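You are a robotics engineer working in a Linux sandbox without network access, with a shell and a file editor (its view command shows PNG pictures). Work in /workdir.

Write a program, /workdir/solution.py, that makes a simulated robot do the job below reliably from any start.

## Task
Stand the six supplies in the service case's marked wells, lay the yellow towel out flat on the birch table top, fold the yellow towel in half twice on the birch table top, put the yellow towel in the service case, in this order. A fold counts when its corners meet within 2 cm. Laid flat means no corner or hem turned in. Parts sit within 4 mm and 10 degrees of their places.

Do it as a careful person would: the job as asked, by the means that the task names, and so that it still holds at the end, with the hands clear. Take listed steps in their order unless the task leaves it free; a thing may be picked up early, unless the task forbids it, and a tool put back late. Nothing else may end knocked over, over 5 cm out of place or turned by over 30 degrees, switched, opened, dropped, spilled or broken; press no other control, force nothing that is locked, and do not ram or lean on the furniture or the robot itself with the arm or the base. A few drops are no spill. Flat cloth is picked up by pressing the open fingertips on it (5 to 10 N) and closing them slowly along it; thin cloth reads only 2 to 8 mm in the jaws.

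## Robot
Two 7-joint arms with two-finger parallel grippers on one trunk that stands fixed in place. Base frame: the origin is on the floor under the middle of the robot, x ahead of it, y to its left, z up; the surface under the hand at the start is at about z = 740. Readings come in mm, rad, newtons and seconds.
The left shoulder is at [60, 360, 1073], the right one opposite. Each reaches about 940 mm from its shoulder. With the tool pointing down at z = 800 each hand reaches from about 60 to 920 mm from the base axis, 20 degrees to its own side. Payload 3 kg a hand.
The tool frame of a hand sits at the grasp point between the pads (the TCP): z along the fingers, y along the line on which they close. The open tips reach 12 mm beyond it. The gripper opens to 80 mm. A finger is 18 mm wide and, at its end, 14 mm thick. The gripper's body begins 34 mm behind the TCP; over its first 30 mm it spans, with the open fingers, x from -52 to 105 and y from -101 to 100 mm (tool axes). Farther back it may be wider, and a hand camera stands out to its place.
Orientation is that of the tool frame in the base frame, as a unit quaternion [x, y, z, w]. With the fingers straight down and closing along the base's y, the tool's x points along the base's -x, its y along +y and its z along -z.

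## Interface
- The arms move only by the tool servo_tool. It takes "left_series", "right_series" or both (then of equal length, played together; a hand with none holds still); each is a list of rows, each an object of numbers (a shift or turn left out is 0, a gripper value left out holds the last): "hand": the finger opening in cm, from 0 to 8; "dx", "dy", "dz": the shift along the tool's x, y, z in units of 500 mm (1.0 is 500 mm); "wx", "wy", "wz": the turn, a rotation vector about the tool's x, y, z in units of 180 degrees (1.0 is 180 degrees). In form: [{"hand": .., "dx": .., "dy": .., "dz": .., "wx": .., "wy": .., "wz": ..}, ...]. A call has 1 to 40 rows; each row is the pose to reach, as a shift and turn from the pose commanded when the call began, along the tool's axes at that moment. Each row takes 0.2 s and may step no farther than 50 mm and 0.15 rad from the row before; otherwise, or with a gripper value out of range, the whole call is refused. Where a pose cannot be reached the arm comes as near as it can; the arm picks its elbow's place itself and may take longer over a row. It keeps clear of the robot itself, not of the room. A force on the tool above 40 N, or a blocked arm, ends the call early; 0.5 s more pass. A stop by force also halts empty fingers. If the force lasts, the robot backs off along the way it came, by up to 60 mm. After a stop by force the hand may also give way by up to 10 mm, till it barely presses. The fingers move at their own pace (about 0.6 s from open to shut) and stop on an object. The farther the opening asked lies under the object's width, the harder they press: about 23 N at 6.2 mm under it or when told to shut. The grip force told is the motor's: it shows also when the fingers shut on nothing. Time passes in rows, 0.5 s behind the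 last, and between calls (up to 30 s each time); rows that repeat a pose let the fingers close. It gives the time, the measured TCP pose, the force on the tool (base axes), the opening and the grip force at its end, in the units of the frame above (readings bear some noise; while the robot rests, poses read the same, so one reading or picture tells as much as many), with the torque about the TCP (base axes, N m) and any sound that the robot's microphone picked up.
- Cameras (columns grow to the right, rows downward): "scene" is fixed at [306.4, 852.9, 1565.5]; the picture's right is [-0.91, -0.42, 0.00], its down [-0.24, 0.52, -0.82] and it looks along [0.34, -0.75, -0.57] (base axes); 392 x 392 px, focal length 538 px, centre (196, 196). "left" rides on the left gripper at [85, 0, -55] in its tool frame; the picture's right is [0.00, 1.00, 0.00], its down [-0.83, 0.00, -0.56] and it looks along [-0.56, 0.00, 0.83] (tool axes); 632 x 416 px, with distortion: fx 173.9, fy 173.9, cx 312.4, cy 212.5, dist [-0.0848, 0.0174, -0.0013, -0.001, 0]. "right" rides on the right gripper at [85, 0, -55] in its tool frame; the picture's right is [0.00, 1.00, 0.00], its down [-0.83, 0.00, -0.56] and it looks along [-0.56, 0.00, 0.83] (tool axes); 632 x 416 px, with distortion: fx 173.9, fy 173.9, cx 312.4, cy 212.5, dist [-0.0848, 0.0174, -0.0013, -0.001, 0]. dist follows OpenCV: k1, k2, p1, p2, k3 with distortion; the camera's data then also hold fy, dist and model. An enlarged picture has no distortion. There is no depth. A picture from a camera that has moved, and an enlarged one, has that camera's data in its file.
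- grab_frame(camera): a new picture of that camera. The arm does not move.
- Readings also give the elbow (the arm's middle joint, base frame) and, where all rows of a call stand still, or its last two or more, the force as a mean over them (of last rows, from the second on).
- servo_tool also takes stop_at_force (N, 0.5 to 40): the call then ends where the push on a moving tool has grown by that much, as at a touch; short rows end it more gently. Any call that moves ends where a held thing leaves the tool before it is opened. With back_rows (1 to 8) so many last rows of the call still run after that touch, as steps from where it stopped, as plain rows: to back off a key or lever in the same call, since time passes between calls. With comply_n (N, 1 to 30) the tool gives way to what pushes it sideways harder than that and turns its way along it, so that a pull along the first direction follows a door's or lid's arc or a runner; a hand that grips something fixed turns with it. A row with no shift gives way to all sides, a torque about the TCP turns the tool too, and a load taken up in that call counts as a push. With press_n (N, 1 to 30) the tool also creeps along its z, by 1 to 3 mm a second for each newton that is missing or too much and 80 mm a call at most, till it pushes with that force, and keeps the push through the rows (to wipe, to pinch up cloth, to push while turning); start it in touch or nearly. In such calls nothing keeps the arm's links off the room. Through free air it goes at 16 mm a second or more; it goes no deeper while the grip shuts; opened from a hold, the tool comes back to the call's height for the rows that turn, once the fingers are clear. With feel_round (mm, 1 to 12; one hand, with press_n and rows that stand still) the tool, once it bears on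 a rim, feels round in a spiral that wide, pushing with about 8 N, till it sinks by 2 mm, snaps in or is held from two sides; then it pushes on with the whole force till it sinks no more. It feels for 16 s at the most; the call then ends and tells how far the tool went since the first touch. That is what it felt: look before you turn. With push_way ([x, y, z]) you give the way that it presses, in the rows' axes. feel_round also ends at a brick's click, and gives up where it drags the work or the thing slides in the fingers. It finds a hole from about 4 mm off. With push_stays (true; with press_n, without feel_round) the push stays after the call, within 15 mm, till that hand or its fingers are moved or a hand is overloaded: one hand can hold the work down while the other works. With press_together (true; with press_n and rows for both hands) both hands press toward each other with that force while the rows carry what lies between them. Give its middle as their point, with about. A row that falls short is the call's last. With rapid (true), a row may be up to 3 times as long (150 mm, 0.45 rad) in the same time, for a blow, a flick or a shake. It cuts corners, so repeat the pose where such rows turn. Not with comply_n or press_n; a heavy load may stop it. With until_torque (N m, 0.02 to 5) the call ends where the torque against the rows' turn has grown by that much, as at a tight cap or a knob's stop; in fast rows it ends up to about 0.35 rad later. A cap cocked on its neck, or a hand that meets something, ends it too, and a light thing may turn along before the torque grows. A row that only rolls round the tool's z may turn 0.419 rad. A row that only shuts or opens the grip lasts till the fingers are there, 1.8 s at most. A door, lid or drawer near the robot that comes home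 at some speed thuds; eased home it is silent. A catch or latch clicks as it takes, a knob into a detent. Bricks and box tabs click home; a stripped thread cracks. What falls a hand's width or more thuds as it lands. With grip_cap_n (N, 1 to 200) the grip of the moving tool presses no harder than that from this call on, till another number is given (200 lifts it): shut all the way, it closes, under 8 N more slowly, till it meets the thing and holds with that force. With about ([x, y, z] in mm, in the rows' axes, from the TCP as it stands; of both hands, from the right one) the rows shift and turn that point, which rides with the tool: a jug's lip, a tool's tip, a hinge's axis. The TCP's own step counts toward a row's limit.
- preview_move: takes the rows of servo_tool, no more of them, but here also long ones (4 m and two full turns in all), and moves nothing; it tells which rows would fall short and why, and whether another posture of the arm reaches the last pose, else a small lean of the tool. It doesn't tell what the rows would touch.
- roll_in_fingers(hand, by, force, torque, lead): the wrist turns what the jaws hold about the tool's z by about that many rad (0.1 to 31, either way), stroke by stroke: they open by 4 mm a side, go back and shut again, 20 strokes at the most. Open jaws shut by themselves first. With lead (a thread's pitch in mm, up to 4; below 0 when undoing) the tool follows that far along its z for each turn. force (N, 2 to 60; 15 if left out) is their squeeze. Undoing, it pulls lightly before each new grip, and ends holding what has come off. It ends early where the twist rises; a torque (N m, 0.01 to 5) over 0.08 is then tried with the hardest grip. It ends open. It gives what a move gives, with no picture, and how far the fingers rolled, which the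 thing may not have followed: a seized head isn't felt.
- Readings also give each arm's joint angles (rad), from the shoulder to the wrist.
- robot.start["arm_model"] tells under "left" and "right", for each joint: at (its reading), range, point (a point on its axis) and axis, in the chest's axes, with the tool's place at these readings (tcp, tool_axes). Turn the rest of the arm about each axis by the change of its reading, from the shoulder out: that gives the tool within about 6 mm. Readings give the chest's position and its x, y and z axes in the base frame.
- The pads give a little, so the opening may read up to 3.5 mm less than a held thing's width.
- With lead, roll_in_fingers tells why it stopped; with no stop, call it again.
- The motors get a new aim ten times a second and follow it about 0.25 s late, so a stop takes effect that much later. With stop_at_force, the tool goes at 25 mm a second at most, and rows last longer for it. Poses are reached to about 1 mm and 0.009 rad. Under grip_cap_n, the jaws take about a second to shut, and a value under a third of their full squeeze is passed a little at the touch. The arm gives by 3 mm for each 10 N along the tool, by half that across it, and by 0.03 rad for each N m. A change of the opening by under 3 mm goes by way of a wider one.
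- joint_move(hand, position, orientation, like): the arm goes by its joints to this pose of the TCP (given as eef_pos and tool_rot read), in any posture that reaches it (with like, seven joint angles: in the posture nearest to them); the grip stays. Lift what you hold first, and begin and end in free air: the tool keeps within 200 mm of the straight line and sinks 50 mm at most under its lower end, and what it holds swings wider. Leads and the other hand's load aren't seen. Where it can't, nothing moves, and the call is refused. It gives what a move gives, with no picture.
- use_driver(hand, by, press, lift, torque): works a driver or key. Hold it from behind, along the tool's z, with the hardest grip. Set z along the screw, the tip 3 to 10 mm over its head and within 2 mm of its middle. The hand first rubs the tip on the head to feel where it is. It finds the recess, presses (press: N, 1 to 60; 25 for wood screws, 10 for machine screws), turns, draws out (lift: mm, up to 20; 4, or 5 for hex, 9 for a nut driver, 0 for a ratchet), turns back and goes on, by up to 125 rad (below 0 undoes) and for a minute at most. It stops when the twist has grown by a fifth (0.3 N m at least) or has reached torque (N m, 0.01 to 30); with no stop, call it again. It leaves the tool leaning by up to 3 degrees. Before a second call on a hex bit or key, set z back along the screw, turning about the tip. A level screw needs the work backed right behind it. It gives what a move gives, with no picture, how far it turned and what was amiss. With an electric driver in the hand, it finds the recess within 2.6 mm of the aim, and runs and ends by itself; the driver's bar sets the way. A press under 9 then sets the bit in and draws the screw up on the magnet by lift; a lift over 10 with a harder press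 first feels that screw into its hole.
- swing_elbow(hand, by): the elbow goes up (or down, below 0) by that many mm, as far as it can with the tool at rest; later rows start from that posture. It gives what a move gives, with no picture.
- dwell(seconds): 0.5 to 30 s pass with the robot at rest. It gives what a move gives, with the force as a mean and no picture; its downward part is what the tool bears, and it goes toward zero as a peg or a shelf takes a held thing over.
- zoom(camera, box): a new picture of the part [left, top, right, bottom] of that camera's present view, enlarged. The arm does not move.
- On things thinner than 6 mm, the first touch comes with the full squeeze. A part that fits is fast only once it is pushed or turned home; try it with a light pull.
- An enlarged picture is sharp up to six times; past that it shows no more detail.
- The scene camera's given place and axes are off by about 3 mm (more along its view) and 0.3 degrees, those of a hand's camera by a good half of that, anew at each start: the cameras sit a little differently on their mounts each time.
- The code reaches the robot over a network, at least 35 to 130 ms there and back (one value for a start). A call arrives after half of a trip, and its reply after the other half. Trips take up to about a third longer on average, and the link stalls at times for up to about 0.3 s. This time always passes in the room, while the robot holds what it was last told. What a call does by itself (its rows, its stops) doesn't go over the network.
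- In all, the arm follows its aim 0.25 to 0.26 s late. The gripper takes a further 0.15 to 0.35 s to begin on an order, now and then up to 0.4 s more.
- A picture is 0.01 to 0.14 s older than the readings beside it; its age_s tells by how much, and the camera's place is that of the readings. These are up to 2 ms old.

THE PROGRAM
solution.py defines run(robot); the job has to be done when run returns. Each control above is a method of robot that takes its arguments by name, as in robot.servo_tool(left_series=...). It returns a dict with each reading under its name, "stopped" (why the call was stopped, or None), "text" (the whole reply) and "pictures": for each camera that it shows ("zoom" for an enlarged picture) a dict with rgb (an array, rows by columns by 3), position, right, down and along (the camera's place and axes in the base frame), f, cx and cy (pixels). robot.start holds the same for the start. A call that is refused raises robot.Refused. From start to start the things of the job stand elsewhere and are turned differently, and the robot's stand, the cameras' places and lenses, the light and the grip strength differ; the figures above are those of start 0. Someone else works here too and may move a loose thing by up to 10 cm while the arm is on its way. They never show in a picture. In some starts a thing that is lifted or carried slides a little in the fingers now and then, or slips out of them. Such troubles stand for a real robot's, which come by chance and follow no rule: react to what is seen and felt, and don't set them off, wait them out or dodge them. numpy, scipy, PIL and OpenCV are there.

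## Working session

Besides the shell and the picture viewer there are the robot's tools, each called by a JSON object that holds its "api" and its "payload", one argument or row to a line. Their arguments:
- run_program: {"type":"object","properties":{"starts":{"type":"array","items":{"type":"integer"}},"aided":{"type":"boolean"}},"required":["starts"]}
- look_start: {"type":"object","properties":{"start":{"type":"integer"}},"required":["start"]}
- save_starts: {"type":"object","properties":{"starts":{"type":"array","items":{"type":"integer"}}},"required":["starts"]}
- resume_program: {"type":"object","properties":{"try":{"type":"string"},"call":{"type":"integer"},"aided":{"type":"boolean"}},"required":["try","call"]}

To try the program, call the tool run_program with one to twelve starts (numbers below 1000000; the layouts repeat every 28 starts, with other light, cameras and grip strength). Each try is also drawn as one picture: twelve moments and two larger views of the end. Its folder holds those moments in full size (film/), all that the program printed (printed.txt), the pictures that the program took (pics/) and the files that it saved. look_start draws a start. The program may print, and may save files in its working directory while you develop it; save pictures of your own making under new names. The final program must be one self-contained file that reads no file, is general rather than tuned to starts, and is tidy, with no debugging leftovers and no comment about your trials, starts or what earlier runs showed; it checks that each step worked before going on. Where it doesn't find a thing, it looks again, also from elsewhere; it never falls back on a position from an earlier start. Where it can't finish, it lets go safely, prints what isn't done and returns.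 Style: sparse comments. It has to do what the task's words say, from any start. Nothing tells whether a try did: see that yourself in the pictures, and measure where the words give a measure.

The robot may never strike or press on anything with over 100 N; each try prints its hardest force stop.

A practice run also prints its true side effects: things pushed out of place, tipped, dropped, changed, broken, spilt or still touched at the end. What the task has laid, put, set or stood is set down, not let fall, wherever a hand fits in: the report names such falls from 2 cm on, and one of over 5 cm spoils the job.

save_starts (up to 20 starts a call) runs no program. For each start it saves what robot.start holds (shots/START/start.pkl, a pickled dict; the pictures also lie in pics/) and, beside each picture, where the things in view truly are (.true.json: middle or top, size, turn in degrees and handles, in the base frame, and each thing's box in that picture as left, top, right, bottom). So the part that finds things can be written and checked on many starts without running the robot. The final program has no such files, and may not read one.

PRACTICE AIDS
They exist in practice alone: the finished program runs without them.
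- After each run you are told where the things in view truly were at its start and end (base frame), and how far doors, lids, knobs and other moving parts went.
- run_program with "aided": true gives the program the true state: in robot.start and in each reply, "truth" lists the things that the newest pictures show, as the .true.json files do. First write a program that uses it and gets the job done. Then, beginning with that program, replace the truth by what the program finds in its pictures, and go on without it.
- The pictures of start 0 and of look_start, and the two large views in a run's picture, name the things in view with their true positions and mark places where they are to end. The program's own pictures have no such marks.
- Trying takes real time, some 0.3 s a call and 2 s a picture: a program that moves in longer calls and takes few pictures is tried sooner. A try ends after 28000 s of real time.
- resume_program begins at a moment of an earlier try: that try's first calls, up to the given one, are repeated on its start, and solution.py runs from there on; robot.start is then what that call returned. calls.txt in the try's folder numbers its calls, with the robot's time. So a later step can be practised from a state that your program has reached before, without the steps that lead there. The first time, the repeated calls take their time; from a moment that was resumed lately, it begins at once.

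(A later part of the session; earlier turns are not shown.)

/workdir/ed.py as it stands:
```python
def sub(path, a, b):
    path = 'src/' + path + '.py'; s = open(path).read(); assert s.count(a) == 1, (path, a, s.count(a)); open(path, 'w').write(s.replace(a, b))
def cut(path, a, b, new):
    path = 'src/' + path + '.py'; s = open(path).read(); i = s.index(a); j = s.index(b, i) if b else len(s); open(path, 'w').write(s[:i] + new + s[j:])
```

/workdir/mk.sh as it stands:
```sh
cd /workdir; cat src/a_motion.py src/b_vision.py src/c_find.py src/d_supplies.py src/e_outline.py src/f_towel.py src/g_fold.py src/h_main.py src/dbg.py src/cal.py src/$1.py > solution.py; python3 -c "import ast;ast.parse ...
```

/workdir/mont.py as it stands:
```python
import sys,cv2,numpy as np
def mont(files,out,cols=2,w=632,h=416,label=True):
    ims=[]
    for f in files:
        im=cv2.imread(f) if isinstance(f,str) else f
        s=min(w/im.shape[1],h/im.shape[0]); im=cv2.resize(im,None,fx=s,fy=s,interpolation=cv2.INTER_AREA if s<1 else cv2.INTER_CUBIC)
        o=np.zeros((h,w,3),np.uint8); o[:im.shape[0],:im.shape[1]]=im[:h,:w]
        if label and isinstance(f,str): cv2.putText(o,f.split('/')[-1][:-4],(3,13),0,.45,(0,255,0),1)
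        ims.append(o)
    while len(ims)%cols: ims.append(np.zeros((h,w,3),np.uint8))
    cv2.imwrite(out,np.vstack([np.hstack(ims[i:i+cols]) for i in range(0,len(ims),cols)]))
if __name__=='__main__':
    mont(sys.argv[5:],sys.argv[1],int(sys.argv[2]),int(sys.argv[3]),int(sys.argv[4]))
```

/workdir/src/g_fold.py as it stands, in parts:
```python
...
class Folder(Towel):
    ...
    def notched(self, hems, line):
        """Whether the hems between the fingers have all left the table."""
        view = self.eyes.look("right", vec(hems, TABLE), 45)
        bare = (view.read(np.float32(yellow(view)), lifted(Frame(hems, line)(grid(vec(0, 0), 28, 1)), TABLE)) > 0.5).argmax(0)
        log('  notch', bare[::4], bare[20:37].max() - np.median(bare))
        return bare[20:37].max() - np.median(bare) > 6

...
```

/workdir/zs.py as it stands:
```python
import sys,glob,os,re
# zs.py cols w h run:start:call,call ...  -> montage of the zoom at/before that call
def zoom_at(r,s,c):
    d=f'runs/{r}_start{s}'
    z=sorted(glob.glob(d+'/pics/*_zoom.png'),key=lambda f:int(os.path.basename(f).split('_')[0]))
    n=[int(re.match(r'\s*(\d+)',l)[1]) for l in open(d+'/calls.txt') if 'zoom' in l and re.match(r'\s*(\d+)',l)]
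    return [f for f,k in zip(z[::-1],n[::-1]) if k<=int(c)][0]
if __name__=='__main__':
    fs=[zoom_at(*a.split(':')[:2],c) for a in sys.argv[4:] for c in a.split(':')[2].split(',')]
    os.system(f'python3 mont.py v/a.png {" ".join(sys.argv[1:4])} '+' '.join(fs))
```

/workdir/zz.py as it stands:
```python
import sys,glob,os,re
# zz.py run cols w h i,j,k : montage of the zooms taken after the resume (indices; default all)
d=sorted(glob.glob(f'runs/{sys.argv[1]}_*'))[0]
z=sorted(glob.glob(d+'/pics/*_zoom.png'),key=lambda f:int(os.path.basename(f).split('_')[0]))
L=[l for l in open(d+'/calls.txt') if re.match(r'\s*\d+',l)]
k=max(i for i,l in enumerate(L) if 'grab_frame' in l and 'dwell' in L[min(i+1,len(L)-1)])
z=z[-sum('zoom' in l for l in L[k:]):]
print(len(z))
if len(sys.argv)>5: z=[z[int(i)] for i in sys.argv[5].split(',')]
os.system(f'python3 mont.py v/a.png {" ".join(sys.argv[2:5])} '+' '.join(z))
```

{"api": "resume_program", "payload": {
  "try": "100_start3",
  "call": 134,
  "aided": true
}}

```text
start 3: the program ran to its end; ended at 461 s after 79 calls; force stops 0; side effects: none; picture: runs/118_start3/film.png
truly, at the start (base frame, mm): air duster can middle [809.0, 240.0, 789.0], turned -155.0 degrees; screen cleaner bottle middle [820.0, 2.0, 781.0], turned 170.0 degrees; foam swab tube middle [793.0, 318.0, 782.0], turned -17.0 degrees; thermal paste jar middle [778.0, 113.0, 763.0], turned -98.0 degrees; fan oil bottle middle [739.0, -26.0, 773.0], turned 1.0 degrees; solder coil tube middle [786.0, 182.0, 776.0], turned 40.0 degrees; yellow towel middle [585.0, -127.0, 759.0], its own corners [[707.0, -152.0, 744.0], [634.0, -182.0, 741.0], [528.0, -202.0, 742.0], [582.0, 13.0, 741.0]], 31% lying open; birch table top top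 [661.0, 115.0, 740.0], turned 90.0 degrees; service case top [621.0, 147.0, 747.0], turned 90.0 degrees; service case middle [621.0, 190.0, 756.0], turned -90.0 degrees; amplifier knob middle [571.0, 405.0, 749.0], turned -65.0 degrees; amplifier knob middle [627.0, 405.0, 749.0], turned -110.0 degrees; blue t-shirt middle [506.0, -504.0, 781.0], its own corners (two of the hem, then the upper outer ends) [[370.0, -460.0, 742.0], [506.0, -486.0, 741.0], [420.0, -580.0, 743.0], [436.0, -425.0, 741.0]], the middle of its top edge [645.0, -512.0, 749.0], 13% lying open; amplifier knob middle [571.0, 465.0, 749.0], turned -130.0 degrees; fuse cap middle [683.0, 405.0, 753.0], turned -90.0 degrees; amplifier knob middle [627.0, 465.0, 749.0], turned -30.0 degrees
truly, at the end (base frame, mm): air duster can middle [809.0, 240.0, 789.0], turned -155.0 degrees; screen cleaner bottle middle [820.0, 2.0, 781.0], turned 170.0 degrees; foam swab tube middle [793.0, 318.0, 782.0], turned -17.0 degrees; thermal paste jar middle [778.0, 113.0, 763.0], turned -98.0 degrees; fan oil bottle middle [739.0, -26.0, 773.0], turned 1.0 degrees; solder coil tube middle [786.0, 182.0, 776.0], turned 40.0 degrees; yellow towel middle [616.0, 149.0, 752.0], its own corners [[536.0, 81.0, 759.0], [538.0, 77.0, 759.0], [540.0, 76.0, 748.0], [544.0, 79.0, 759.0]], 25% lying open; birch table top top [661.0, 115.0, 740.0], turned 90.0 degrees; service case top [621.0, 147.0, 747.0], turned 90.0 degrees; blue t-shirt middle [506.0, -504.0, 781.0], its own corners (two of the hem, then the upper outer ends) [[370.0, -460.0, 742.0], [506.0, -486.0, 741.0], [420.0, -580.0, 743.0], [436.0, -425.0, 741.0]], the middle of its top edge [645.0, -512.0, 749.0], 13% lying open; service case middle [621.0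, 190.0, 756.0], turned -90.0 degrees; service kit leaflet middle [956.0, 207.0, 873.0], turned -90.0 degrees; tube shield middle [739.0, 405.0, 771.0], turned -90.0 degrees; fuse cap middle [683.0, 405.0, 753.0], turned -90.0 degrees; tube shield middle [795.0, 405.0, 771.0], turned -90.0 degrees; amplifier knob middle [627.0, 405.0, 749.0], turned -110.0 degrees
```

```bash
cd /workdir; cut -c1-170 runs/118_start3/log.txt | grep -v bear | head -50; python3 zz.py 118 5 320 240
```

```text
edge 236.0 246.0
view[7] t=319.5 area=0.505 own=[[298,158,742],[300,-159,741],[303,-161,749],[298,155,743]] open=0.52 top=749.0 
 folded? [160.7 321. ] 0.96 pairs=[317,316,9,3,319,314]
  strip [ 69.4 -81.1] 1.3
view[20] t=338.1 area=0.507 own=[[229,238,742],[233,-80,740],[234,-80,748],[229,235,743]] open=0.52 top=748.0 
 folded? [162.3 322.3] 0.95 pairs=[318,315,8,3,318,315]
  strip [-0.7 -1.4] 1.2
   rel[[29,-27,19],[2,-55,15]] [[-161,-71,-13],[157,-75,-15],[157,-74,-6],[-158,-71,-12]] pairs=[318,315,9,3,318,315]
   rel [[-147,-72,-13],[140,-77,-17],[140,-76,-7],[-144,-72,-12]] pairs=[287,284,10,3,287,284]
  notch [26 26 26 26 26 26 27 31 30 28 27 27 27 27 27] 8.0
 ridge [3.5, 3.2]
 grip [3.5, 3.2] [[30,-26,19],[-3,-49,13]]
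   rel [[-143,-72,-19],[138,-77,-21],[138,-76,-12],[-140,-73,-17]] pairs=[281,278,9,4,281,278]
   rel hang [[-14,-71,-158],[-11,-71,-153],[14,-72,-152],[-11,-74,-146]] pairs=[6,26,25,13,29,8]
   rel land[[28,-38,8],[-6,17,16]] [[-143,-78,-15],[-137,-80,-17],[-132,-81,-22],[-141,-78,-14]] pairs=[7,12,7,2,13,5]
view[50] t=407.8 area=0.261 own=[[298,-35,748],[304,-36,746],[311,-38,741],[300,-34,749]] open=0.27 top=756.0 
 folded? [161.4 162. ] 0.978 pairs=[6,14,9,2,15,5]
view[62] t=422.7 area=0.262 own=[[320,-26,748],[327,-27,746],[333,-29,741],[323,-25,749]] open=0.26 top=756.0 
 folded? [161.2 162.7] 0.978 pairs=[7,13,8,3,15,5]
 taken [440. 110. 755.] 7.6 [[323,-25,748],[330,-26,746],[336,-27,741],[326,-24,749]] pairs=[7,13,8,3,15,5]
 in [671. 202. 770.] 7.3 [[537,81,759],[538,77,759],[540,76,748],[544,79,759]] pairs=[4,12,11,7,12,6]
view[79] t=460.4 area=0.261 own=[[536,81,759],[538,77,759],[540,76,748],[544,79,759]] open=0.25 top=775.0 
 folded? [165.3 165.7] 0.933 pairs=[4,12,11,8,13,6]
True
14
```

View /workdir/v/a.png

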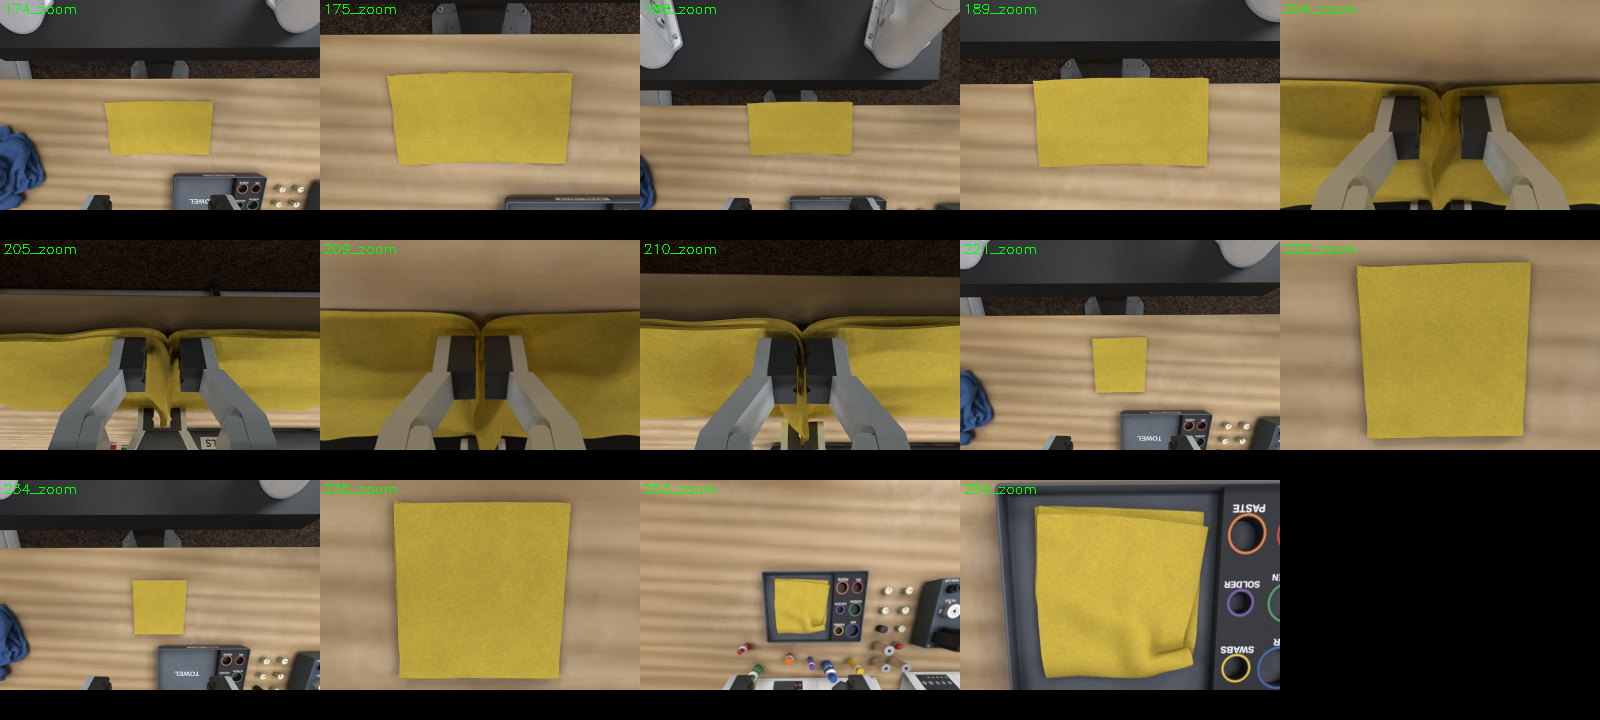

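```bash
cd /workdir && python3 - <<'E'
from ed import *
sub('g_fold','- np.median(bare) > 6','- np.median(bare) > 3.5')
E
sh mk.sh e11; cp -r src src_119; cat wl.py; nproc
```

```text
import sys,re,glob
# compact towel log: wl.py NNN [start]
for d in sorted(glob.glob(f'runs/{sys.argv[1]}_start{sys.argv[2] if len(sys.argv)>2 else "*"}')):
    out=[]; on=False
    for l in open(d+'/log.txt'):
        l=l.strip()
        if l.startswith(('edge','view')): on=True
        if not on or l.startswith(('seen','rel','options')) or 'changed by as much' in l: continue
        m=re.match(r'view\[(\d+)\] t=\S+ area=(\S+) own=(\S+)',l)
        if m: l=f'\n [{m[1]}] {m[2]}' + (' z='+','.join(str(k[2]-741) for k in eval(m[3])) if float(m[2])>.9 else '')
        l=re.sub(r'pinch (.)[a-z]* ([0-9.]*) .*\] ',r'\1\2:',l)
        l=re.sub(r'smooth (.)\w+ (\S+) (\d+) (\S+).*',r'sm(\4)',l)
        l=re.sub(r'stopped in row.*?\((.)\w+ hand\).*limit at.*',r'F\1',l)
        l=re.sub(r'np.float64|[\'\[\]]|, (?=\()','',l) if l.startswith(('worth','curls')) else l
        l=l.replace('hand out of reach, approached as far as the arm can','OOR').replace('None','H')[:130]
        out.append(l)
    s=' '.join(out)
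    s=re.sub(r'\n (\[\d+\] 0\.[0-3]\d+) (?!worth|folded)',r'\1 ',s)
    print('==',d,s)
2
```

{"api": "run_program", "payload": {
  "starts": [1,2,4,8,10,13],
  "aided": true
}}

```text
start 1: the program ran to its end; ended at 602 s after 266 calls; force stops 1, the hardest at 40 N; side effects: none; picture: runs/119_start1/film.png
truly, at the start (base frame, mm): air duster can middle [819.0, 12.0, 789.0], turned -53.0 degrees; screen cleaner bottle middle [790.0, -180.0, 781.0], turned 74.0 degrees; foam swab tube middle [765.0, 86.0, 782.0], turned -42.0 degrees; thermal paste jar middle [769.0, -75.0, 763.0], turned 136.0 degrees; fan oil bottle middle [810.0, -236.0, 773.0], turned -70.0 degrees; solder coil tube middle [829.0, -76.0, 776.0], turned -100.0 degrees; yellow towel middle [598.0, -334.0, 763.0], its own corners [[678.0, -277.0, 741.0], [652.0, -369.0, 741.0], [542.0, -382.0, 756.0], [547.0, -207.0, 741.0]], 22% lying open; birch table top top [661.0, -135.0, 740.0], turned 90.0 degrees; service case top [621.0, -103.0, 747.0], turned 90.0 degrees; service case middle [621.0, -60.0, 756.0], turned -90.0 degrees; amplifier knob middle [571.0, 155.0, 749.0], turned -65.0 degrees; amplifier knob middle [627.0, 155.0, 749.0], turned -110.0 degrees; fuse cap middle [683.0, 155.0, 753.0], turned -90.0 degrees; amplifier knob middle [571.0, 215.0, 749.0], turned -130.0 degrees; tube shield middle [739.0, 155.0, 771.0], turned -90.0 degrees; amplifier knob middle [627.0, 215.0, 749.0], turned -30.0 degrees
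truly, at the end (base frame, mm): air duster can middle [819.0, 12.0, 789.0], turned -53.0 degrees; screen cleaner bottle middle [790.0, -180.0, 781.0], turned 74.0 degrees; foam swab tube middle [765.0, 86.0, 782.0], turned -42.0 degrees; thermal paste jar middle [769.0, -75.0, 763.0], turned 136.0 degrees; fan oil bottle middle [810.0, -236.0, 773.0], turned -70.0 degrees; solder coil tube middle [829.0, -76.0, 776.0], turned -100.0 degrees; yellow towel middle [414.0, -130.0, 754.0], its own corners [[479.0, -121.0, 749.0], [346.0, -14.0, 741.0], [428.0, 8.0, 741.0], [466.0, -127.0, 759.0]], 32% lying open; birch table top top [661.0, -135.0, 740.0], turned 90.0 degrees; service case top [621.0, -103.0, 747.0], turned 90.0 degrees; service case middle [621.0, -60.0, 756.0], turned -90.0 degrees; cartridge fuse middle [595.0, 627.0, 760.0], turned 90.0 degrees; preamp tube middle [649.0, 627.0, 782.0], turned -10.0 degrees; pilot bulb middle [595.0, 733.0, 763.0], turned -90.0 degrees; power tube middle [703.0, 627.0, 796.0], turned -125.0 degrees; tube amplifier chassis middle [641.0, 415.0, 799.0], turned -90.0 degrees; preamp tube middle [649.0, 733.0, 782.0], turned -50.0 degrees

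start 2: the program ran to its end; ended at 572 s after 232 calls; force stops 1, the hardest at 40 N; side effects: none; picture: runs/119_start2/film.png
truly, at the start (base frame, mm): air duster can middle [805.0, 205.0, 789.0], turned -64.0 degrees; screen cleaner bottle middle [754.0, 69.0, 781.0], turned 169.0 degrees; foam swab tube middle [799.0, 270.0, 782.0], turned -26.0 degrees; thermal paste jar middle [711.0, -44.0, 763.0], turned -108.0 degrees; fan oil bottle middle [814.0, 135.0, 773.0], turned -86.0 degrees; solder coil tube middle [792.0, 16.0, 776.0], turned -65.0 degrees; yellow towel middle [572.0, -133.0, 759.0], its own corners [[688.0, -130.0, 744.0], [641.0, -169.0, 741.0], [538.0, -218.0, 741.0], [514.0, -4.0, 741.0]], 29% lying open; birch table top top [661.0, 65.0, 740.0], turned 90.0 degrees; service case top [621.0, 97.0, 747.0], turned 90.0 degrees; tube shield middle [739.0, 355.0, 771.0], turned -90.0 degrees; service case middle [621.0, 140.0, 756.0], turned -90.0 degrees; fuse cap middle [683.0, 355.0, 753.0], turned -90.0 degrees; amplifier knob middle [627.0, 355.0, 749.0], turned -110.0 degrees; amplifier knob middle [571.0, 355.0, 749.0], turned -65.0 degrees; tube shield middle [795.0, 355.0, 771.0], turned -90.0 degrees; amplifier knob middle [627.0, 415.0, 749.0], turned -30.0 degrees
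truly, at the end (base frame, mm): air duster can middle [805.0, 205.0, 789.0], turned -64.0 degrees; screen cleaner bottle middle [754.0, 69.0, 781.0], turned 169.0 degrees; foam swab tube middle [799.0, 270.0, 782.0], turned -26.0 degrees; thermal paste jar middle [723.0, -42.0, 763.0], turned -108.0 degrees; fan oil bottle middle [814.0, 135.0, 773.0], turned -86.0 degrees; solder coil tube middle [792.0, 16.0, 776.0], turned -65.0 degrees; yellow towel middle [449.0, -168.0, 742.0], its own corners [[373.0, -345.0, 744.0], [308.0, -43.0, 752.0], [557.0, 11.0, 741.0], [624.0, -285.0, 743.0]], 81% lying open; birch table top top [661.0, 65.0, 740.0], turned 90.0 degrees; service case top [621.0, 97.0, 747.0], turned 90.0 degrees; tube amplifier chassis middle [641.0, 615.0, 799.0], turned -90.0 degrees; amplifier knob middle [571.0, 415.0, 749.0], turned -130.0 degrees; amplifier knob middle [571.0, 355.0, 749.0], turned -65.0 degrees; amplifier knob middle [627.0, 415.0, 749.0], turned -30.0 degrees; amplifier knob middle [627.0, 355.0, 749.0], turned -110.0 degrees; amplifier knob middle [683.0, 415.0, 749.0], turned -80.0 degrees; cartridge fuse middle [595.0, 827.0, 760.0], turned 90.0 degrees

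start 4: the program ran to its end; ended at 562 s after 235 calls; force stops 8, the hardest at 40 N; side effects: none; picture: runs/119_start4/film.png
truly, at the start (base frame, mm): air duster can middle [796.0, -143.0, 789.0], turned 12.0 degrees; screen cleaner bottle middle [811.0, 134.0, 781.0], turned -53.0 degrees; foam swab tube middle [826.0, 222.0, 782.0], turned -25.0 degrees; thermal paste jar middle [760.0, 75.0, 763.0], turned -78.0 degrees; fan oil bottle middle [777.0, 15.0, 773.0], turned 127.0 degrees; solder coil tube middle [784.0, -43.0, 776.0], turned 68.0 degrees; yellow towel middle [615.0, -237.0, 760.0], its own corners [[726.0, -203.0, 745.0], [685.0, -253.0, 741.0], [579.0, -325.0, 741.0], [537.0, -125.0, 759.0]], 25% lying open; birch table top top [661.0, 15.0, 740.0], turned 90.0 degrees; service case top [621.0, 47.0, 747.0], turned 90.0 degrees; service case middle [621.0, 90.0, 756.0], turned -90.0 degrees; tube shield middle [739.0, 305.0, 771.0], turned -90.0 degrees; fuse cap middle [683.0, 305.0, 753.0], turned -90.0 degrees; amplifier knob middle [627.0, 305.0, 749.0], turned -110.0 degrees; amplifier knob middle [571.0, 305.0, 749.0], turned -65.0 degrees; tube shield middle [795.0, 305.0, 771.0], turned -90.0 degrees; amplifier knob middle [627.0, 365.0, 749.0], turned -30.0 degrees
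truly, at the end (base frame, mm): air duster can middle [796.0, -143.0, 789.0], turned 12.0 degrees; screen cleaner bottle middle [811.0, 134.0, 781.0], turned -53.0 degrees; foam swab tube middle [826.0, 222.0, 782.0], turned -25.0 degrees; thermal paste jar middle [760.0, 75.0, 763.0], turned -78.0 degrees; fan oil bottle middle [777.0, 15.0, 773.0], turned 127.0 degrees; solder coil tube middle [784.0, -43.0, 776.0], turned 68.0 degrees; yellow towel middle [485.0, -248.0, 742.0], its own corners [[333.0, -89.0, 741.0], [342.0, -388.0, 741.0], [639.0, -404.0, 741.0], [641.0, -93.0, 741.0]], 98% lying open; birch table top top [661.0, 15.0, 740.0], turned 90.0 degrees; service case top [621.0, 47.0, 747.0], turned 90.0 degrees; tube amplifier chassis middle [641.0, 565.0, 799.0], turned -90.0 degrees; amplifier knob middle [571.0, 365.0, 749.0], turned -130.0 degrees; amplifier knob middle [627.0, 365.0, 749.0], turned -30.0 degrees; amplifier knob middle [571.0, 305.0, 749.0], turned -65.0 degrees; power tube middle [703.0, 777.0, 796.0], turned -125.0 degrees; amplifier knob middle [627.0, 305.0, 749.0], turned -110.0 degrees; amplifier knob middle [683.0, 365.0, 749.0], turned -80.0 degrees

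start 8: the program ran to its end; ended at 595 s after 251 calls; force stops 1, the hardest at 40 N; side effects: none; picture: runs/119_start8/film.png
truly, at the start (base frame, mm): air duster can middle [810.0, 54.0, 789.0], turned 121.0 degrees; screen cleaner bottle middle [812.0, -43.0, 781.0], turned -49.0 degrees; foam swab tube middle [795.0, 178.0, 782.0], turned -23.0 degrees; thermal paste jar middle [771.0, -136.0, 763.0], turned 17.0 degrees; fan oil bottle middle [785.0, 131.0, 773.0], turned 80.0 degrees; solder coil tube middle [753.0, 70.0, 776.0], turned 121.0 degrees; yellow towel middle [586.0, -249.0, 760.0], its own corners [[697.0, -229.0, 744.0], [661.0, -278.0, 741.0], [558.0, -337.0, 741.0], [509.0, -128.0, 744.0]], 24% lying open; birch table top top [661.0, -35.0, 740.0], turned 90.0 degrees; service case top [621.0, -3.0, 747.0], turned 90.0 degrees; amplifier knob middle [571.0, 255.0, 749.0], turned -65.0 degrees; amplifier knob middle [627.0, 255.0, 749.0], turned -110.0 degrees; amplifier knob middle [571.0, 315.0, 749.0], turned -130.0 degrees; fuse cap middle [683.0, 255.0, 753.0], turned -90.0 degrees; amplifier knob middle [627.0, 315.0, 749.0], turned -30.0 degrees; tube shield middle [739.0, 255.0, 771.0], turned -90.0 degrees; amplifier knob middle [683.0, 315.0, 749.0], turned -80.0 degrees
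truly, at the end (base frame, mm): air duster can middle [810.0, 54.0, 789.0], turned 121.0 degrees; screen cleaner bottle middle [812.0, -43.0, 781.0], turned -49.0 degrees; foam swab tube middle [795.0, 178.0, 782.0], turned -23.0 degrees; thermal paste jar middle [771.0, -136.0, 763.0], turned 17.0 degrees; fan oil bottle middle [785.0, 131.0, 773.0], turned 80.0 degrees; solder coil tube middle [753.0, 70.0, 776.0], turned 121.0 degrees; yellow towel middle [388.0, -284.0, 749.0], its own corners [[487.0, -150.0, 741.0], [380.0, -206.0, 741.0], [447.0, -423.0, 741.0], [405.0, -395.0, 745.0]], 41% lying open; birch table top top [661.0, -35.0, 740.0], turned 90.0 degrees; service case top [621.0, -3.0, 747.0], turned 90.0 degrees; tube amplifier chassis middle [641.0, 515.0, 799.0], turned -90.0 degrees; cartridge fuse middle [595.0, 727.0, 760.0], turned 90.0 degrees; preamp tube middle [649.0, 727.0, 782.0], turned -10.0 degrees; amplifier knob middle [571.0, 315.0, 749.0], turned -130.0 degrees; power tube middle [703.0, 727.0, 796.0], turned -125.0 degrees; pilot bulb middle [595.0, 833.0, 763.0], turned -90.0 degrees; amplifier knob middle [627.0, 315.0, 749.0], turned -30.0 degrees

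start 10: the program ran to its end; ended at 712 s after 315 calls; force stops 2, the hardest at 44 N; side effects: none; picture: runs/119_start10/film.png
truly, at the start (base frame, mm): air duster can middle [810.0, 206.0, 789.0], turned -104.0 degrees; screen cleaner bottle middle [814.0, 270.0, 781.0], turned -107.0 degrees; foam swab tube middle [824.0, 341.0, 782.0], turned -33.0 degrees; thermal paste jar middle [803.0, 20.0, 763.0], turned -160.0 degrees; fan oil bottle middle [767.0, 271.0, 773.0], turned 89.0 degrees; solder coil tube middle [827.0, 154.0, 776.0], turned -62.0 degrees; yellow towel middle [619.0, -157.0, 762.0], its own corners [[701.0, -109.0, 749.0], [683.0, -166.0, 741.0], [624.0, -242.0, 748.0], [524.0, -62.0, 741.0]], 19% lying open; birch table top top [661.0, 115.0, 740.0], turned 90.0 degrees; service case top [621.0, 147.0, 747.0], turned 90.0 degrees; amplifier knob middle [571.0, 405.0, 749.0], turned -65.0 degrees; amplifier knob middle [571.0, 465.0, 749.0], turned -130.0 degrees; amplifier knob middle [627.0, 405.0, 749.0], turned -110.0 degrees; amplifier knob middle [627.0, 465.0, 749.0], turned -30.0 degrees; fuse cap middle [683.0, 405.0, 753.0], turned -90.0 degrees; service case middle [621.0, 190.0, 756.0], turned -90.0 degrees; amplifier knob middle [683.0, 465.0, 749.0], turned -80.0 degrees
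truly, at the end (base frame, mm): air duster can middle [810.0, 206.0, 789.0], turned -104.0 degrees; screen cleaner bottle middle [814.0, 270.0, 781.0], turned -107.0 degrees; foam swab tube middle [824.0, 341.0, 782.0], turned -33.0 degrees; thermal paste jar middle [803.0, 20.0, 763.0], turned -160.0 degrees; fan oil bottle middle [767.0, 271.0, 773.0], turned 89.0 degrees; solder coil tube middle [827.0, 154.0, 776.0], turned -62.0 degrees; yellow towel middle [436.0, -169.0, 743.0], its own corners [[294.0, -298.0, 741.0], [539.0, -353.0, 741.0], [625.0, -55.0, 745.0], [319.0, 13.0, 741.0]], 89% lying open; birch table top top [661.0, 115.0, 740.0], turned 90.0 degrees; service case top [621.0, 147.0, 747.0], turned 90.0 degrees; amplifier knob middle [571.0, 465.0, 749.0], turned -130.0 degrees; amplifier knob middle [571.0, 405.0, 749.0], turned -65.0 degrees; tube amplifier chassis middle [641.0, 665.0, 799.0], turned -90.0 degrees; amplifier knob middle [627.0, 465.0, 749.0], turned -30.0 degrees; amplifier knob middle [627.0, 405.0, 749.0], turned -110.0 degrees; amplifier knob middle [683.0, 465.0, 749.0], turned -80.0 degrees; fuse cap middle [683.0, 405.0, 753.0], turned -90.0 degrees

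start 13: the program ran to its end; ended at 601 s after 277 calls; force stops 4, the hardest at 40 N; side effects: none; picture: runs/119_start13/film.png
truly, at the start (base frame, mm): air duster can middle [817.0, 109.0, 789.0], turned -55.0 degrees; screen cleaner bottle middle [718.0, -50.0, 781.0], turned 1.0 degrees; foam swab tube middle [803.0, 169.0, 782.0], turned -49.0 degrees; thermal paste jar middle [782.0, 25.0, 763.0], turned 114.0 degrees; fan oil bottle middle [798.0, 216.0, 773.0], turned -1.0 degrees; solder coil tube middle [854.0, -91.0, 776.0], turned 20.0 degrees; yellow towel middle [617.0, -233.0, 761.0], its own corners [[719.0, -179.0, 749.0], [690.0, -231.0, 741.0], [634.0, -310.0, 742.0], [524.0, -131.0, 749.0]], 25% lying open; birch table top top [661.0, 65.0, 740.0], turned 90.0 degrees; service case top [621.0, 97.0, 747.0], turned 90.0 degrees; tube shield middle [739.0, 355.0, 771.0], turned -90.0 degrees; service case middle [621.0, 140.0, 756.0], turned -90.0 degrees; fuse cap middle [683.0, 355.0, 753.0], turned -90.0 degrees; amplifier knob middle [627.0, 355.0, 749.0], turned -110.0 degrees; amplifier knob middle [571.0, 355.0, 749.0], turned -65.0 degrees; tube shield middle [795.0, 355.0, 771.0], turned -90.0 degrees; amplifier knob middle [627.0, 415.0, 749.0], turned -30.0 degrees
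truly, at the end (base frame, mm): air duster can middle [817.0, 109.0, 789.0], turned -55.0 degrees; screen cleaner bottle middle [729.0, -49.0, 781.0], turned 0.0 degrees; foam swab tube middle [803.0, 169.0, 782.0], turned -49.0 degrees; thermal paste jar middle [782.0, 25.0, 763.0], turned 114.0 degrees; fan oil bottle middle [798.0, 216.0, 773.0], turned -1.0 degrees; solder coil tube middle [854.0, -91.0, 776.0], turned 20.0 degrees; yellow towel middle [488.0, -191.0, 743.0], its own corners [[632.0, -358.0, 748.0], [619.0, -72.0, 741.0], [350.0, -23.0, 741.0], [321.0, -326.0, 741.0]], 95% lying open; birch table top top [661.0, 65.0, 740.0], turned 90.0 degrees; service case top [621.0, 97.0, 747.0], turned 90.0 degrees; tube amplifier chassis middle [641.0, 615.0, 799.0], turned -90.0 degrees; amplifier knob middle [571.0, 415.0, 749.0], turned -130.0 degrees; amplifier knob middle [571.0, 355.0, 749.0], turned -65.0 degrees; amplifier knob middle [627.0, 415.0, 749.0], turned -30.0 degrees; amplifier knob middle [627.0, 355.0, 749.0], turned -110.0 degrees; amplifier knob middle [683.0, 415.0, 749.0], turned -80.0 degrees; cartridge fuse middle [595.0, 827.0, 760.0], turned 90.0 degrees
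```

```bash
cd /workdir; sed -i "s/l.startswith(('seen','rel','options'))/l.startswith(('seen','rel','options','bear'))/" wl.py; python3 wl.py 119 | sed 's/worth //; s/[()]//g; s/, / /g' | cut -c1-330
```

```text
== runs/119_start1 edge 238.0 246.0 
 [9] 0.220 c2:25 0.4c1:18 -0.6c0:6 0.5c3:32 -0.2 5 107 l0.08:2.3 
 [23] 0.420 r6:3.4 taut 356 1.9 3.0 [0 H] 
 [38] 0.479 
 [41] 0.483 l5:1.9 taut 232 1.9 3.1 [H H] 
 [67] 0.925 z=10,0,0,0 c0:3 -0.3c1:3 0.5c2:4 0.9c3:1 0.6 3 290 smc0:10 [80] Fr smc1:3 smc0:89 
 [92] 0.953 z=0,0,0,0 c1:3 0.5c2:3 0.9c3:1 0.6c0:3 0.9 1 291 hem 1 2 312 r6:2.8 l6:2.6 taut 293 2.6 2.8 [H H] 
 [121] 0.995 z=0,0,0,0 c1:4 0.5c2:4 0.9c3:1 0.8c0:2 0.9 0 309 curls c1:4 2c2:4 0c3:1 0c0:2 1 l6:2.7 r6:2.6 grip [2.7 2.6] [[15,-18,45],[0,-2,7]] 
 [144] 0.503 folded? [159.4 319.5] 0.967 pairs=[311,318,10,2,320,309] strip [ 39.1 -80.7] -0.1 
 [157] 0.506 folded? [162. 323.] 0.947 pairs=[310,318,11,2,320,308] strip [-0.6 -0.8] -0.3 notch [27 28 27 27 27 27 28 31 30 26 26 26 26 26 26] 7.0 ridge [3.3 2.9] grip [3.3 2.9] [[2,14,19],[148,22,8]] [179] right OOR: row 7 row 7: the arm would meet the other arm; short by 6.0 mm and 0.0 rad [183] right OOR: row 1 row 1: the ar
 [189] 0.166 folded? [103.5 171. ] 0.917 pairs=[67,66,10,12,77,56] 
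 [192] 0.167 c2:4 0.7c2:154 0.8c3:157 0.7c0:20 1.0 0 97 r0.11:4.7 [204] 0.197 
 [210] 0.206 c3:57 0.1c2:89 -0.2c1:34 0.7c0:86 1.0 2 94 r0.11:5.0 [221] 0.172 
 [227] 0.189 c3:107 0.6c0:48 -0.5c2:74 -0.3c1:73 0.2 3 119 l0.11:4.7 [239] 0.183 
 [246] 0.198 c1:94 0.1c0:15 0.1c2:95 0.4c1:73 0.7 4 128 r0.08:3.0 [259] 0.340 
 [266] 0.324 c3:141 0.7c3:113 0.5c2:26 0.0c1:97 -0.2 3 63 time
== runs/119_start10 edge 238.0 246.0 
 [9] 0.195 c3:90 -0.5c2:13 -0.1c0:3 0.1c3:9 -0.0 5 93 l0.08:2.9 [23] 0.311 r6:3.6 taut 323 2.9 3.1 [0 H] 
 [37] 0.424 
 [40] 0.435 l5:2.8 taut 249 2.7 3.1 [H H] 
 [64] 0.830 c1:31 0.7c2:3 0.9c3:1 0.9c0:2 0.9 1 277 hem 1 -97 285 r6:0.0 r8:1.9 l6:3.6 taut 301 3.6 2.1 [H H] [88] Fr 
 [99] 0.881 c0:2 0.9c1:3 0.9c2:2 0.8c3:43 0.7 0 264 hem 1 -103 308 r6:2.6 l6:2.6 taut 293 2.6 2.6 [H H] 
 [128] 1.010 z=2,0,0,0 c3:3 0.8c0:1 0.8c1:2 0.9c2:2 0.9 0 309 curls c3:3 0c0:1 1c1:2 1c2:2 0 l6:2.8 r6:2.3 grip [2.8 2.3] [[20,-28,26],[19,-38,15]] 
 [153] 0.505 folded? [161.1 317.3] 0.968 pairs=[318,313,2,5,317,314] strip [ 38.4 -82.3] 0.1 
 [167] 0.507 folded? [162.7 319. ] 0.958 pairs=[317,312,2,5,316,313] strip [-0.8 -1.4] -0.1 [179] Fl notch [28 28 28 28 29 30 32 38 34 30 30 29 29 29 29] 10.0 ridge [3.7 7.8] grip [3.7 7.8] [[31,-28,20],[-7,-42,12]] 
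 [199] 0.263 folded? [162.3 163. ] 0.974 pairs=[5,9,6,9,6,13] 
 [202] 0.263 folded? [162.5 163.1] 0.974 pairs=[5,9,6,9,6,13] 
 [214] 0.264 folded? [162.1 163.4] 0.975 pairs=[4,9,5,9,6,12] taken [439. 112. 755.] 4.0 [[322,-22,742],[318,-19,746],[324,-20,747],[330,-24,742]] pairs=[6,9,6,8,6,14] in [671. 203. 768.] 4.1 [[537,78,751],[536,83,757],[552,79,754],[541,74,750]] pairs=[8,13,17,6,15,12] 
 [230] 0.265 folded? [168.5 168.6] 0.915 pairs=[8,11,17,6,14,13] 
 [233] 0.266 c0:2 0.3c2:143 0.2c2:211 0.8c1:152 0.1 3 154 l0.02:3.1 
 [252] 0.476 r0.02:2.4 taut 385 2.8 2.4 [0 H] 
 [274] 0.532 
 [277] 0.529 l4:3.0 taut 293 3.0 2.4 [H H] 
 [315] 0.891 c0:2 0.6c1:3 0.8c2:1 0.7c3:2 0.8 0 248 time
== runs/119_start13 edge 238.0 246.0 
 [9] 0.262 c3:76 -1.0c2:45 -0.4c0:5 0.2c3:0 0.8 5 76 l0.08:1.9 [23] 0.383 r6:4.4 taut 354 2.0 4.3 [0 H] 
 [37] 0.546 
 [40] 0.554 l5:2.5 taut 270 2.5 4.2 [H H] 
 [64] 0.937 z=4,0,0,0 c1:15 0.0c2:9 0.7c3:1 0.7c0:1 1.0 2 277 smc1:15 smc1:130 
 [83] 0.974 z=3,0,0,0 c1:15 0.2c2:3 0.8c3:1 0.6c0:1 0.9 1 288 hem 1 -6 308 r6:2.7 l6:3.4 taut 297 2.7 2.7 [H H] 
 [112] 1.012 z=2,0,0,0 c1:3 0.6c2:2 0.9c3:1 0.8c0:1 1.0 0 310 curls c1:3 -1c2:2 -3c3:1 0c0:1 1 l6:2.8 r6:3.2 grip [2.8 3.2] [[13,-18,29],[0,0,10]] 
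 [136] 0.507 folded? [161.4 320. ] 0.961 pairs=[311,318,8,4,319,310] strip [ 38.5 -80.6] -0.8 
 [149] 0.508 folded? [163.5 320.5] 0.949 pairs=[310,317,8,3,318,309] strip [-1.7 -0.4] -0.5 [160] Fl [163] Fl notch [25 25 25 25 25 26 26 26 26 25 25 25 24 24 24] 2.0 [170] Fl 
 [177] 0.504 folded? [165.3 320. ] 0.933 pairs=[309,315,8,5,317,307] strip [-3.1  1.3] -0.2 [189] Fl notch [24 24 24 24 26 30 34 35 31 27 24 23 23 23 23] 11.0 ridge [3.8 2.5] grip [3.8 2.5] [[37,-36,23],[-12,-35,11]] 
 [206] 0.311 folded? [200.7 210.5] 0.721 pairs=[9,4,118,124,122,120] 
 [209] 0.311 c0:3 0.9c1:155 0.9c1:209 0.7c3:104 0.2 1 148 r0.04:2.5 [226] 0.399 l0.11:2.4 taut 377 2.3 2.5 [0 0] 
 [241] 0.465 r0.06:2.5 taut 255 2.5 2.5 [0 H] 
 [268] 0.956 z=7,4,0,0 c3:2 0.9c0:2 0.9c1:20 -0.1c2:2 0.8 1 276 smc1:14 
 [277] 0.955 z=7,0,0,0 c3:3 0.8c0:2 0.9c1:16 -0.1c2:2 0.8 1 279 time
== runs/119_start2 edge 236.0 246.0 
 [10] 0.284 c2:87 -0.7c1:55 -0.6c0:2 0.3c3:2 0.4 5 116 r0.11:2.2 
 [20] 0.443 l6:2.9 taut 341 2.4 2.2 [H -22] 
 [35] 0.607 
 [38] 0.607 r5:2.5 taut 276 2.4 2.6 [H H] 
 [61] 1.006 z=0,14,3,2 c0:4 0.8c3:3 0.8c2:2 0.9c1:8 0.7 0 312 curls c0:4 -3c3:3 -2c2:2 4c1:8 14 smc1:7 
 [73] 1.004 z=0,12,3,2 c0:3 0.9c3:2 0.9c2:1 0.9c1:7 0.7 0 313 curls c0:3 -6c3:2 -5c2:1 0c1:7 12 hem 1 -1 314 r6:2.6 l6:2.7 taut 297 2.7 2.6 [H H] 
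 [105] 1.013 z=0,12,2,1 c0:3 0.9c3:3 0.9c2:1 0.9c1:7 0.8 0 312 curls c0:3 -4c3:3 -4c2:1 0c1:7 12 smc1:9 
 [116] 1.010 z=0,13,2,1 c0:4 0.9c3:4 0.9c2:2 0.9c1:7 0.8 0 312 curls c0:4 -3c3:4 0c2:2 4c1:7 15 hem -1 0 315 r6:1.6 [125] Fr l6:2.6 taut 282 2.5 1.6 [H H] 
 [147] 0.963 z=1,12,2,1 c0:3 0.2c3:4 1.0c2:2 1.0c1:7 0.9 1 281 smc0:13 
 [159] 0.945 z=3,11,2,1 c0:3 0.9c3:4 0.9c2:2 1.0c1:6 0.9 0 281 hem 1 -10 316 r6:2.7 l6:2.8 taut 296 2.4 2.5 [H H] 
 [188] 0.995 z=2,12,0,2 c0:3 0.9c3:5 0.9c2:1 0.8c1:6 0.9 0 309 curls c0:3 -2c3:5 -2c2:1 0c1:6 12 smc1:5 
 [200] 0.993 z=2,12,0,2 c0:3 0.9c3:4 0.9c2:2 0.7c1:6 0.8 0 310 curls c0:3 -3c3:4 -3c2:2 -1c1:6 14 hem -1 5 317 r6:2.8 l6:2.5 taut 294 2.5 2.8 [H H] 
 [232] 0.800 c0:2 0.9c3:4 1.0c2:13 0.5c1:6 0.9 1 256 time
== runs/119_start4 edge 238.0 246.0 
 [9] 0.250 c3:66 -0.5c2:34 0.4c0:2 0.2c3:5 0.8 4 70 l0.11:1.7 
 [21] 0.461 r6:4.0 taut 366 1.7 3.7 [0 H] 
 [35] 0.513 
 [38] 0.529 l5:2.7 taut 262 2.7 3.4 [H H] [57] Fr 
 [62] 0.631 c1:5 0.4c2:82 0.8c3:3 0.4c0:3 0.5 3 216 hem 1 -69 287 [67] Fr [68] Fr [69] Fr [71] Fr [72] Fr [73] Fr r6:5.2 l6:0.0 l8:3.0 [88] right OOR: row 3 row 3: joint 4 at its end 1 is at the shoulder; short by 4.0 mm and 0.0 rad [89] right OOR: row 1 row 1: joint 4 at its end 1 is at the shoulder; short by 22.0 mm and 0.07 r
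 [108] 0.652 c0:42 0.7c1:2 0.3c2:27 0.0c3:3 0.5 3 231 l4:3.7 [133] 0.308 r6:0.0 [145] Fr r8:2.8 taut 322 3.1 2.8 [0 0] 
 [156] 0.474 
 [159] 0.490 l5:6.3 taut 233 3.6 2.8 [H 0] 
 [185] 0.521 c2:29 -0.1c0:45 0.1c0:1 0.7c1:16 0.0 3 44 hem -1 -95 292 r0.02:2.6 l0.08:2.1 taut 281 2.1 2.6 [H H] 
 [224] 0.992 z=0,0,0,0 c1:13 -0.0c2:3 0.8c3:1 1.0c0:3 0.9 1 299 smc1:13 
 [235] 0.989 z=0,0,0,0 c1:14 0.1c2:2 0.8c3:1 0.9c0:2 0.9 1 298 time
== runs/119_start8 edge 234.0 246.0 
 [9] 0.239 c2:77 -0.7c2:47 -0.5c0:3 0.5c3:10 0.6 4 112 l0.11:2.4 
 [22] 0.445 r6:1.9 taut 379 2.4 1.8 [0 H] 
 [37] 0.582 
 [40] 0.591 l5:2.6 taut 264 2.6 1.8 [H H] [58] Fr 
 [65] 0.832 c1:39 0.8c2:60 0.9c3:4 0.7c0:2 0.9 0 247 hem -1 -89 312 r6:3.0 l6:2.6 taut 299 2.6 3.0 [H H] 
 [95] 0.979 z=0,0,13,0 c0:5 0.9c1:6 0.6c2:9 0.9c3:1 0.8 0 304 curls c0:5 -2c1:6 -1c2:9 25c3:1 0 
 [102] 0.980 z=0,0,13,0 c0:4 0.9c1:5 0.5c2:9 0.9c3:1 0.9 0 302 curls c0:4 -6c1:5 -5c2:9 20c3:1 -1 l6:2.5 r6:2.4 grip [2.5 2.4] [[15,-21,32],[-1,3,8]] 
 [125] 0.516 folded? [169.9 338.1] 0.881 pairs=[26,43,315,315,340,290] 
 [128] 0.518 c0:4 0.8c0:151 0.8c2:133 0.7c3:1 0.6 0 151 l4:3.2 [153] 0.350 
 [161] 0.347 c2:3 0.5c2:145 -0.3c0:12 -0.1c3:112 0.8 3 143 l0.11:1.9 [174] 0.322 
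 [182] 0.304 c0:145 0.9c0:4 0.2c2:46 0.4c2:154 0.9 2 142 l0.11:3.0 [195] 0.285 
 [202] 0.298 c2:123 -0.5c3:24 -0.4c0:62 0.5c1:32 -0.1 5 121 r0.02:2.4 [221] 0.340 l6:3.2 taut 252 3.1 2.5 [0 0] taut 249 3.1 2.5 [0 0] 
 [251] 0.401 c3:88 0.9c2:5 0.8c0:3 0.7c1:88 0.5 1 123 time
```

```bash
cd /workdir && grep -A9 "view\[102\]" runs/119_start8/log.txt | cut -c1-170; grep "view\[125" runs/119_start8/log.txt | cut -c1-140; echo; grep -A32 "view\[149\]" runs/119_start13/log.txt | sed 's/np.float64//g; s/the force on the tool.*//' | cut -c1-150; echo;  grep -A16 "view\[157\]" runs/119_start1/log.txt | sed 's/np.float64//g; s/hand out of reach, approached as far as the arm can//' | cut -c1-150; python3 zs.py 4 400 330 119:8:102,125 119:13:83,277 119:4:224,235 119:10:214,230
```

```text
view[102] t=246.2 area=0.980 own=[[334,-457,741],[644,-410,741],[600,-106,754],[301,-145,741]] open=0.98 top=754.0 
  worth [('c0:4', 0.9), ('c1:5', 0.5), ('c2:9', 0.9), ('c3:1', 0.9)] 0 302
  curls [('c0:4', -6), ('c1:5', -5), ('c2:9', 20), ('c3:1', -1)]
 pinch left 6 [-81.   0.   0.] [ 455. -137.  754.] 2.5
 pinch right 6 [99. -0. -0.] [ 488. -413.  754.] 2.4
 grip [2.5, 2.4] [[15,-21,32],[-1,3,8]]
   rel [[-136,-168,-13],[136,-154,-13],[126,155,0],[-140,150,-13]] pairs=[272,266,310,318,416,410]
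   rel hang [[-12,-177,-143],[1,-146,-150],[9,162,-136],[-6,136,-164]] pairs=[34,41,308,314,340,282]
   rel land[[0,2,7],[0,0,7]] [[-134,-177,-18],[-141,-152,-17],[-124,163,-20],[-159,137,-20]] pairs=[26,43,315,315,340,290]
view[125] t=302.4 area=0.516 own=[[271,-179,743],[265,-154,744],[279,161,741],[245,135,741]] open=0.53 top=756.0 
view[125] t=302.4 area=0.516 own=[[271,-179,743],[265,-154,744],[279,161,741],[245,135,741]] open=0.53 top=756.0 

view[149] t=340.5 area=0.508 own=[[230,238,746],[232,-72,742],[230,-80,741],[229,237,743]] open=0.52 top=752.0 
 folded? [163.5 320.5] 0.949 pairs=[310,317,8,3,318,309]
  strip [-1.7 -0.4] -0.5
   [160] stopped in row 3 (left hand): 
  bear [((754.5), (7.02)), ((755.1), (6.03))]
   rel[[31,-32,20],[4,-55,16]] [[-157,-77,-9],[153,-72,-13],[161,-73,-14],[-156,-78,-12]] pairs=[310,317,8,3,318,309]
   [163] stopped in row 1 (left hand): 
   rel [[-157,-78,-9],[151,-73,-13],[159,-74,-15],[-155,-79,-12]] pairs=[308,314,8,4,316,306]
  notch [25 25 25 25 25 26 26 26 26 25 25 25 24 24 24] 2.0
  bear [((754.6), (7.01)), ((755.2), (5.67))]
   [170] stopped in row 7 (left hand): 
view[177] t=387.2 area=0.504 own=[[230,239,747],[232,-70,742],[231,-78,741],[229,237,743]] open=0.51 top=753.0 
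 folded? [165.3 320. ] 0.933 pairs=[309,315,8,5,317,307]
  strip [-3.1  1.3] -0.2
  bear [((755.0), (6.39)), ((755.1), (5.56))]
   rel[[35,-37,22],[-13,-36,10]] [[-157,-75,-9],[152,-70,-13],[160,-71,-14],[-155,-76,-12]] pairs=[309,315,8,4,317,307]
   [189] stopped in row 4 (left hand): 
   rel [[-152,-75,-9],[146,-72,-13],[154,-73,-15],[-151,-76,-12]] pairs=[298,305,8,3,306,297]
  notch [24 24 24 24 26 30 34 35 31 27 24 23 23 23 23] 11.0
 ridge [3.8, 2.5]
 grip [3.8, 2.5] [[37,-36,23],[-12,-35,11]]
   rel [[-142,-78,-16],[140,-75,-22],[152,-71,-20],[-151,-72,-20]] pairs=[282,303,13,12,294,291]
   rel hang [[-20,-76,-151],[-7,-58,-145],[-6,25,-209],[-27,29,-206]] pairs=[24,21,105,119,118,108]
   rel land[[30,-43,9],[-14,28,17]] [[-141,-74,-4],[-138,-69,-11],[-195,34,-19],[-193,37,-17]] pairs=[9,4,118,123,122,120]
view[206] t=444.4 area=0.311 own=[[299,-30,756],[301,-25,749],[244,78,741],[245,81,743]] open=0.31 top=769.0 
 folded? [200.7 210.5] 0.721 pairs=[9,4,118,124,122,120]
view[209] t=445.9 area=0.311 own=[[299,-30,756],[301,-25,749],[244,78,741],[245,81,743]] open=0.31 top=769.0 
  worth [('c0:3', 0.9), ('c1:155', 0.9), ('c1:209', 0.7), ('c3:104', 0.2)] 1 148
  options []
  seen [302. -27.] c1:2
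 pinch right 0.04 [] 2.5
view[226] t=481.2 area=0.399 own=[[433,-264,769],[446,-8,760],[441,128,741],[366,-21,741]] open=0.41 top=783.0 
  seen [441. 127.] c2:1

view[157] t=369.8 area=0.506 own=[[228,238,742],[233,-72,742],[230,-82,740],[228,236,741]] open=0.51 top=756.0 
 folded? [162. 323.] 0.947 pairs=[310,318,11,2,320,308]
  strip [-0.6 -0.8] -0.3
  bear [((754.8), (6.04)), ((755.4), (5.86))]
   rel[[1,14,17],[149,26,8]] [[-158,-79,-13],[152,-71,-13],[161,-74,-15],[-156,-79,-14]] pairs=[310,317,10,2,319,308]
   rel [[-140,-82,-13],[134,-72,-13],[143,-74,-15],[-137,-82,-14]] pairs=[274,280,10,3,283,271]
  notch [27 28 27 27 27 27 28 31 30 26 26 26 26 26 26] 7.0
 ridge [3.3, 2.9]
 grip [3.3, 2.9] [[2,14,19],[148,22,8]]
   rel [[-141,-77,-18],[121,-78,-18],[140,-79,-20],[-139,-77,-19]] pairs=[262,279,19,2,281,260]
   [179] right : row 7 (row 7: the arm would meet the other arm; short by 6.0 mm and 0.0 rad)
   [183] right : row 1 (row 1: the arm would meet the other arm; short by 4.0 mm and 0.0 rad)
view[189] t=433.1 area=0.166 own=[[307,119,741],[310,52,742],[312,42,741],[312,108,741]] open=0.17 top=780.0 
 folded? [103.5 171. ] 0.917 pairs=[67,66,10,12,77,56]
view[192] t=434.6 area=0.167 own=[[307,119,741],[310,52,742],[312,42,741],[312,108,741]] open=0.17 top=780.0 
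  worth [('c2:4', 0.7), ('c2:154', 0.8), ('c3:157', 0.7), ('c0:20', 1.0)] 0 97
  options []
```

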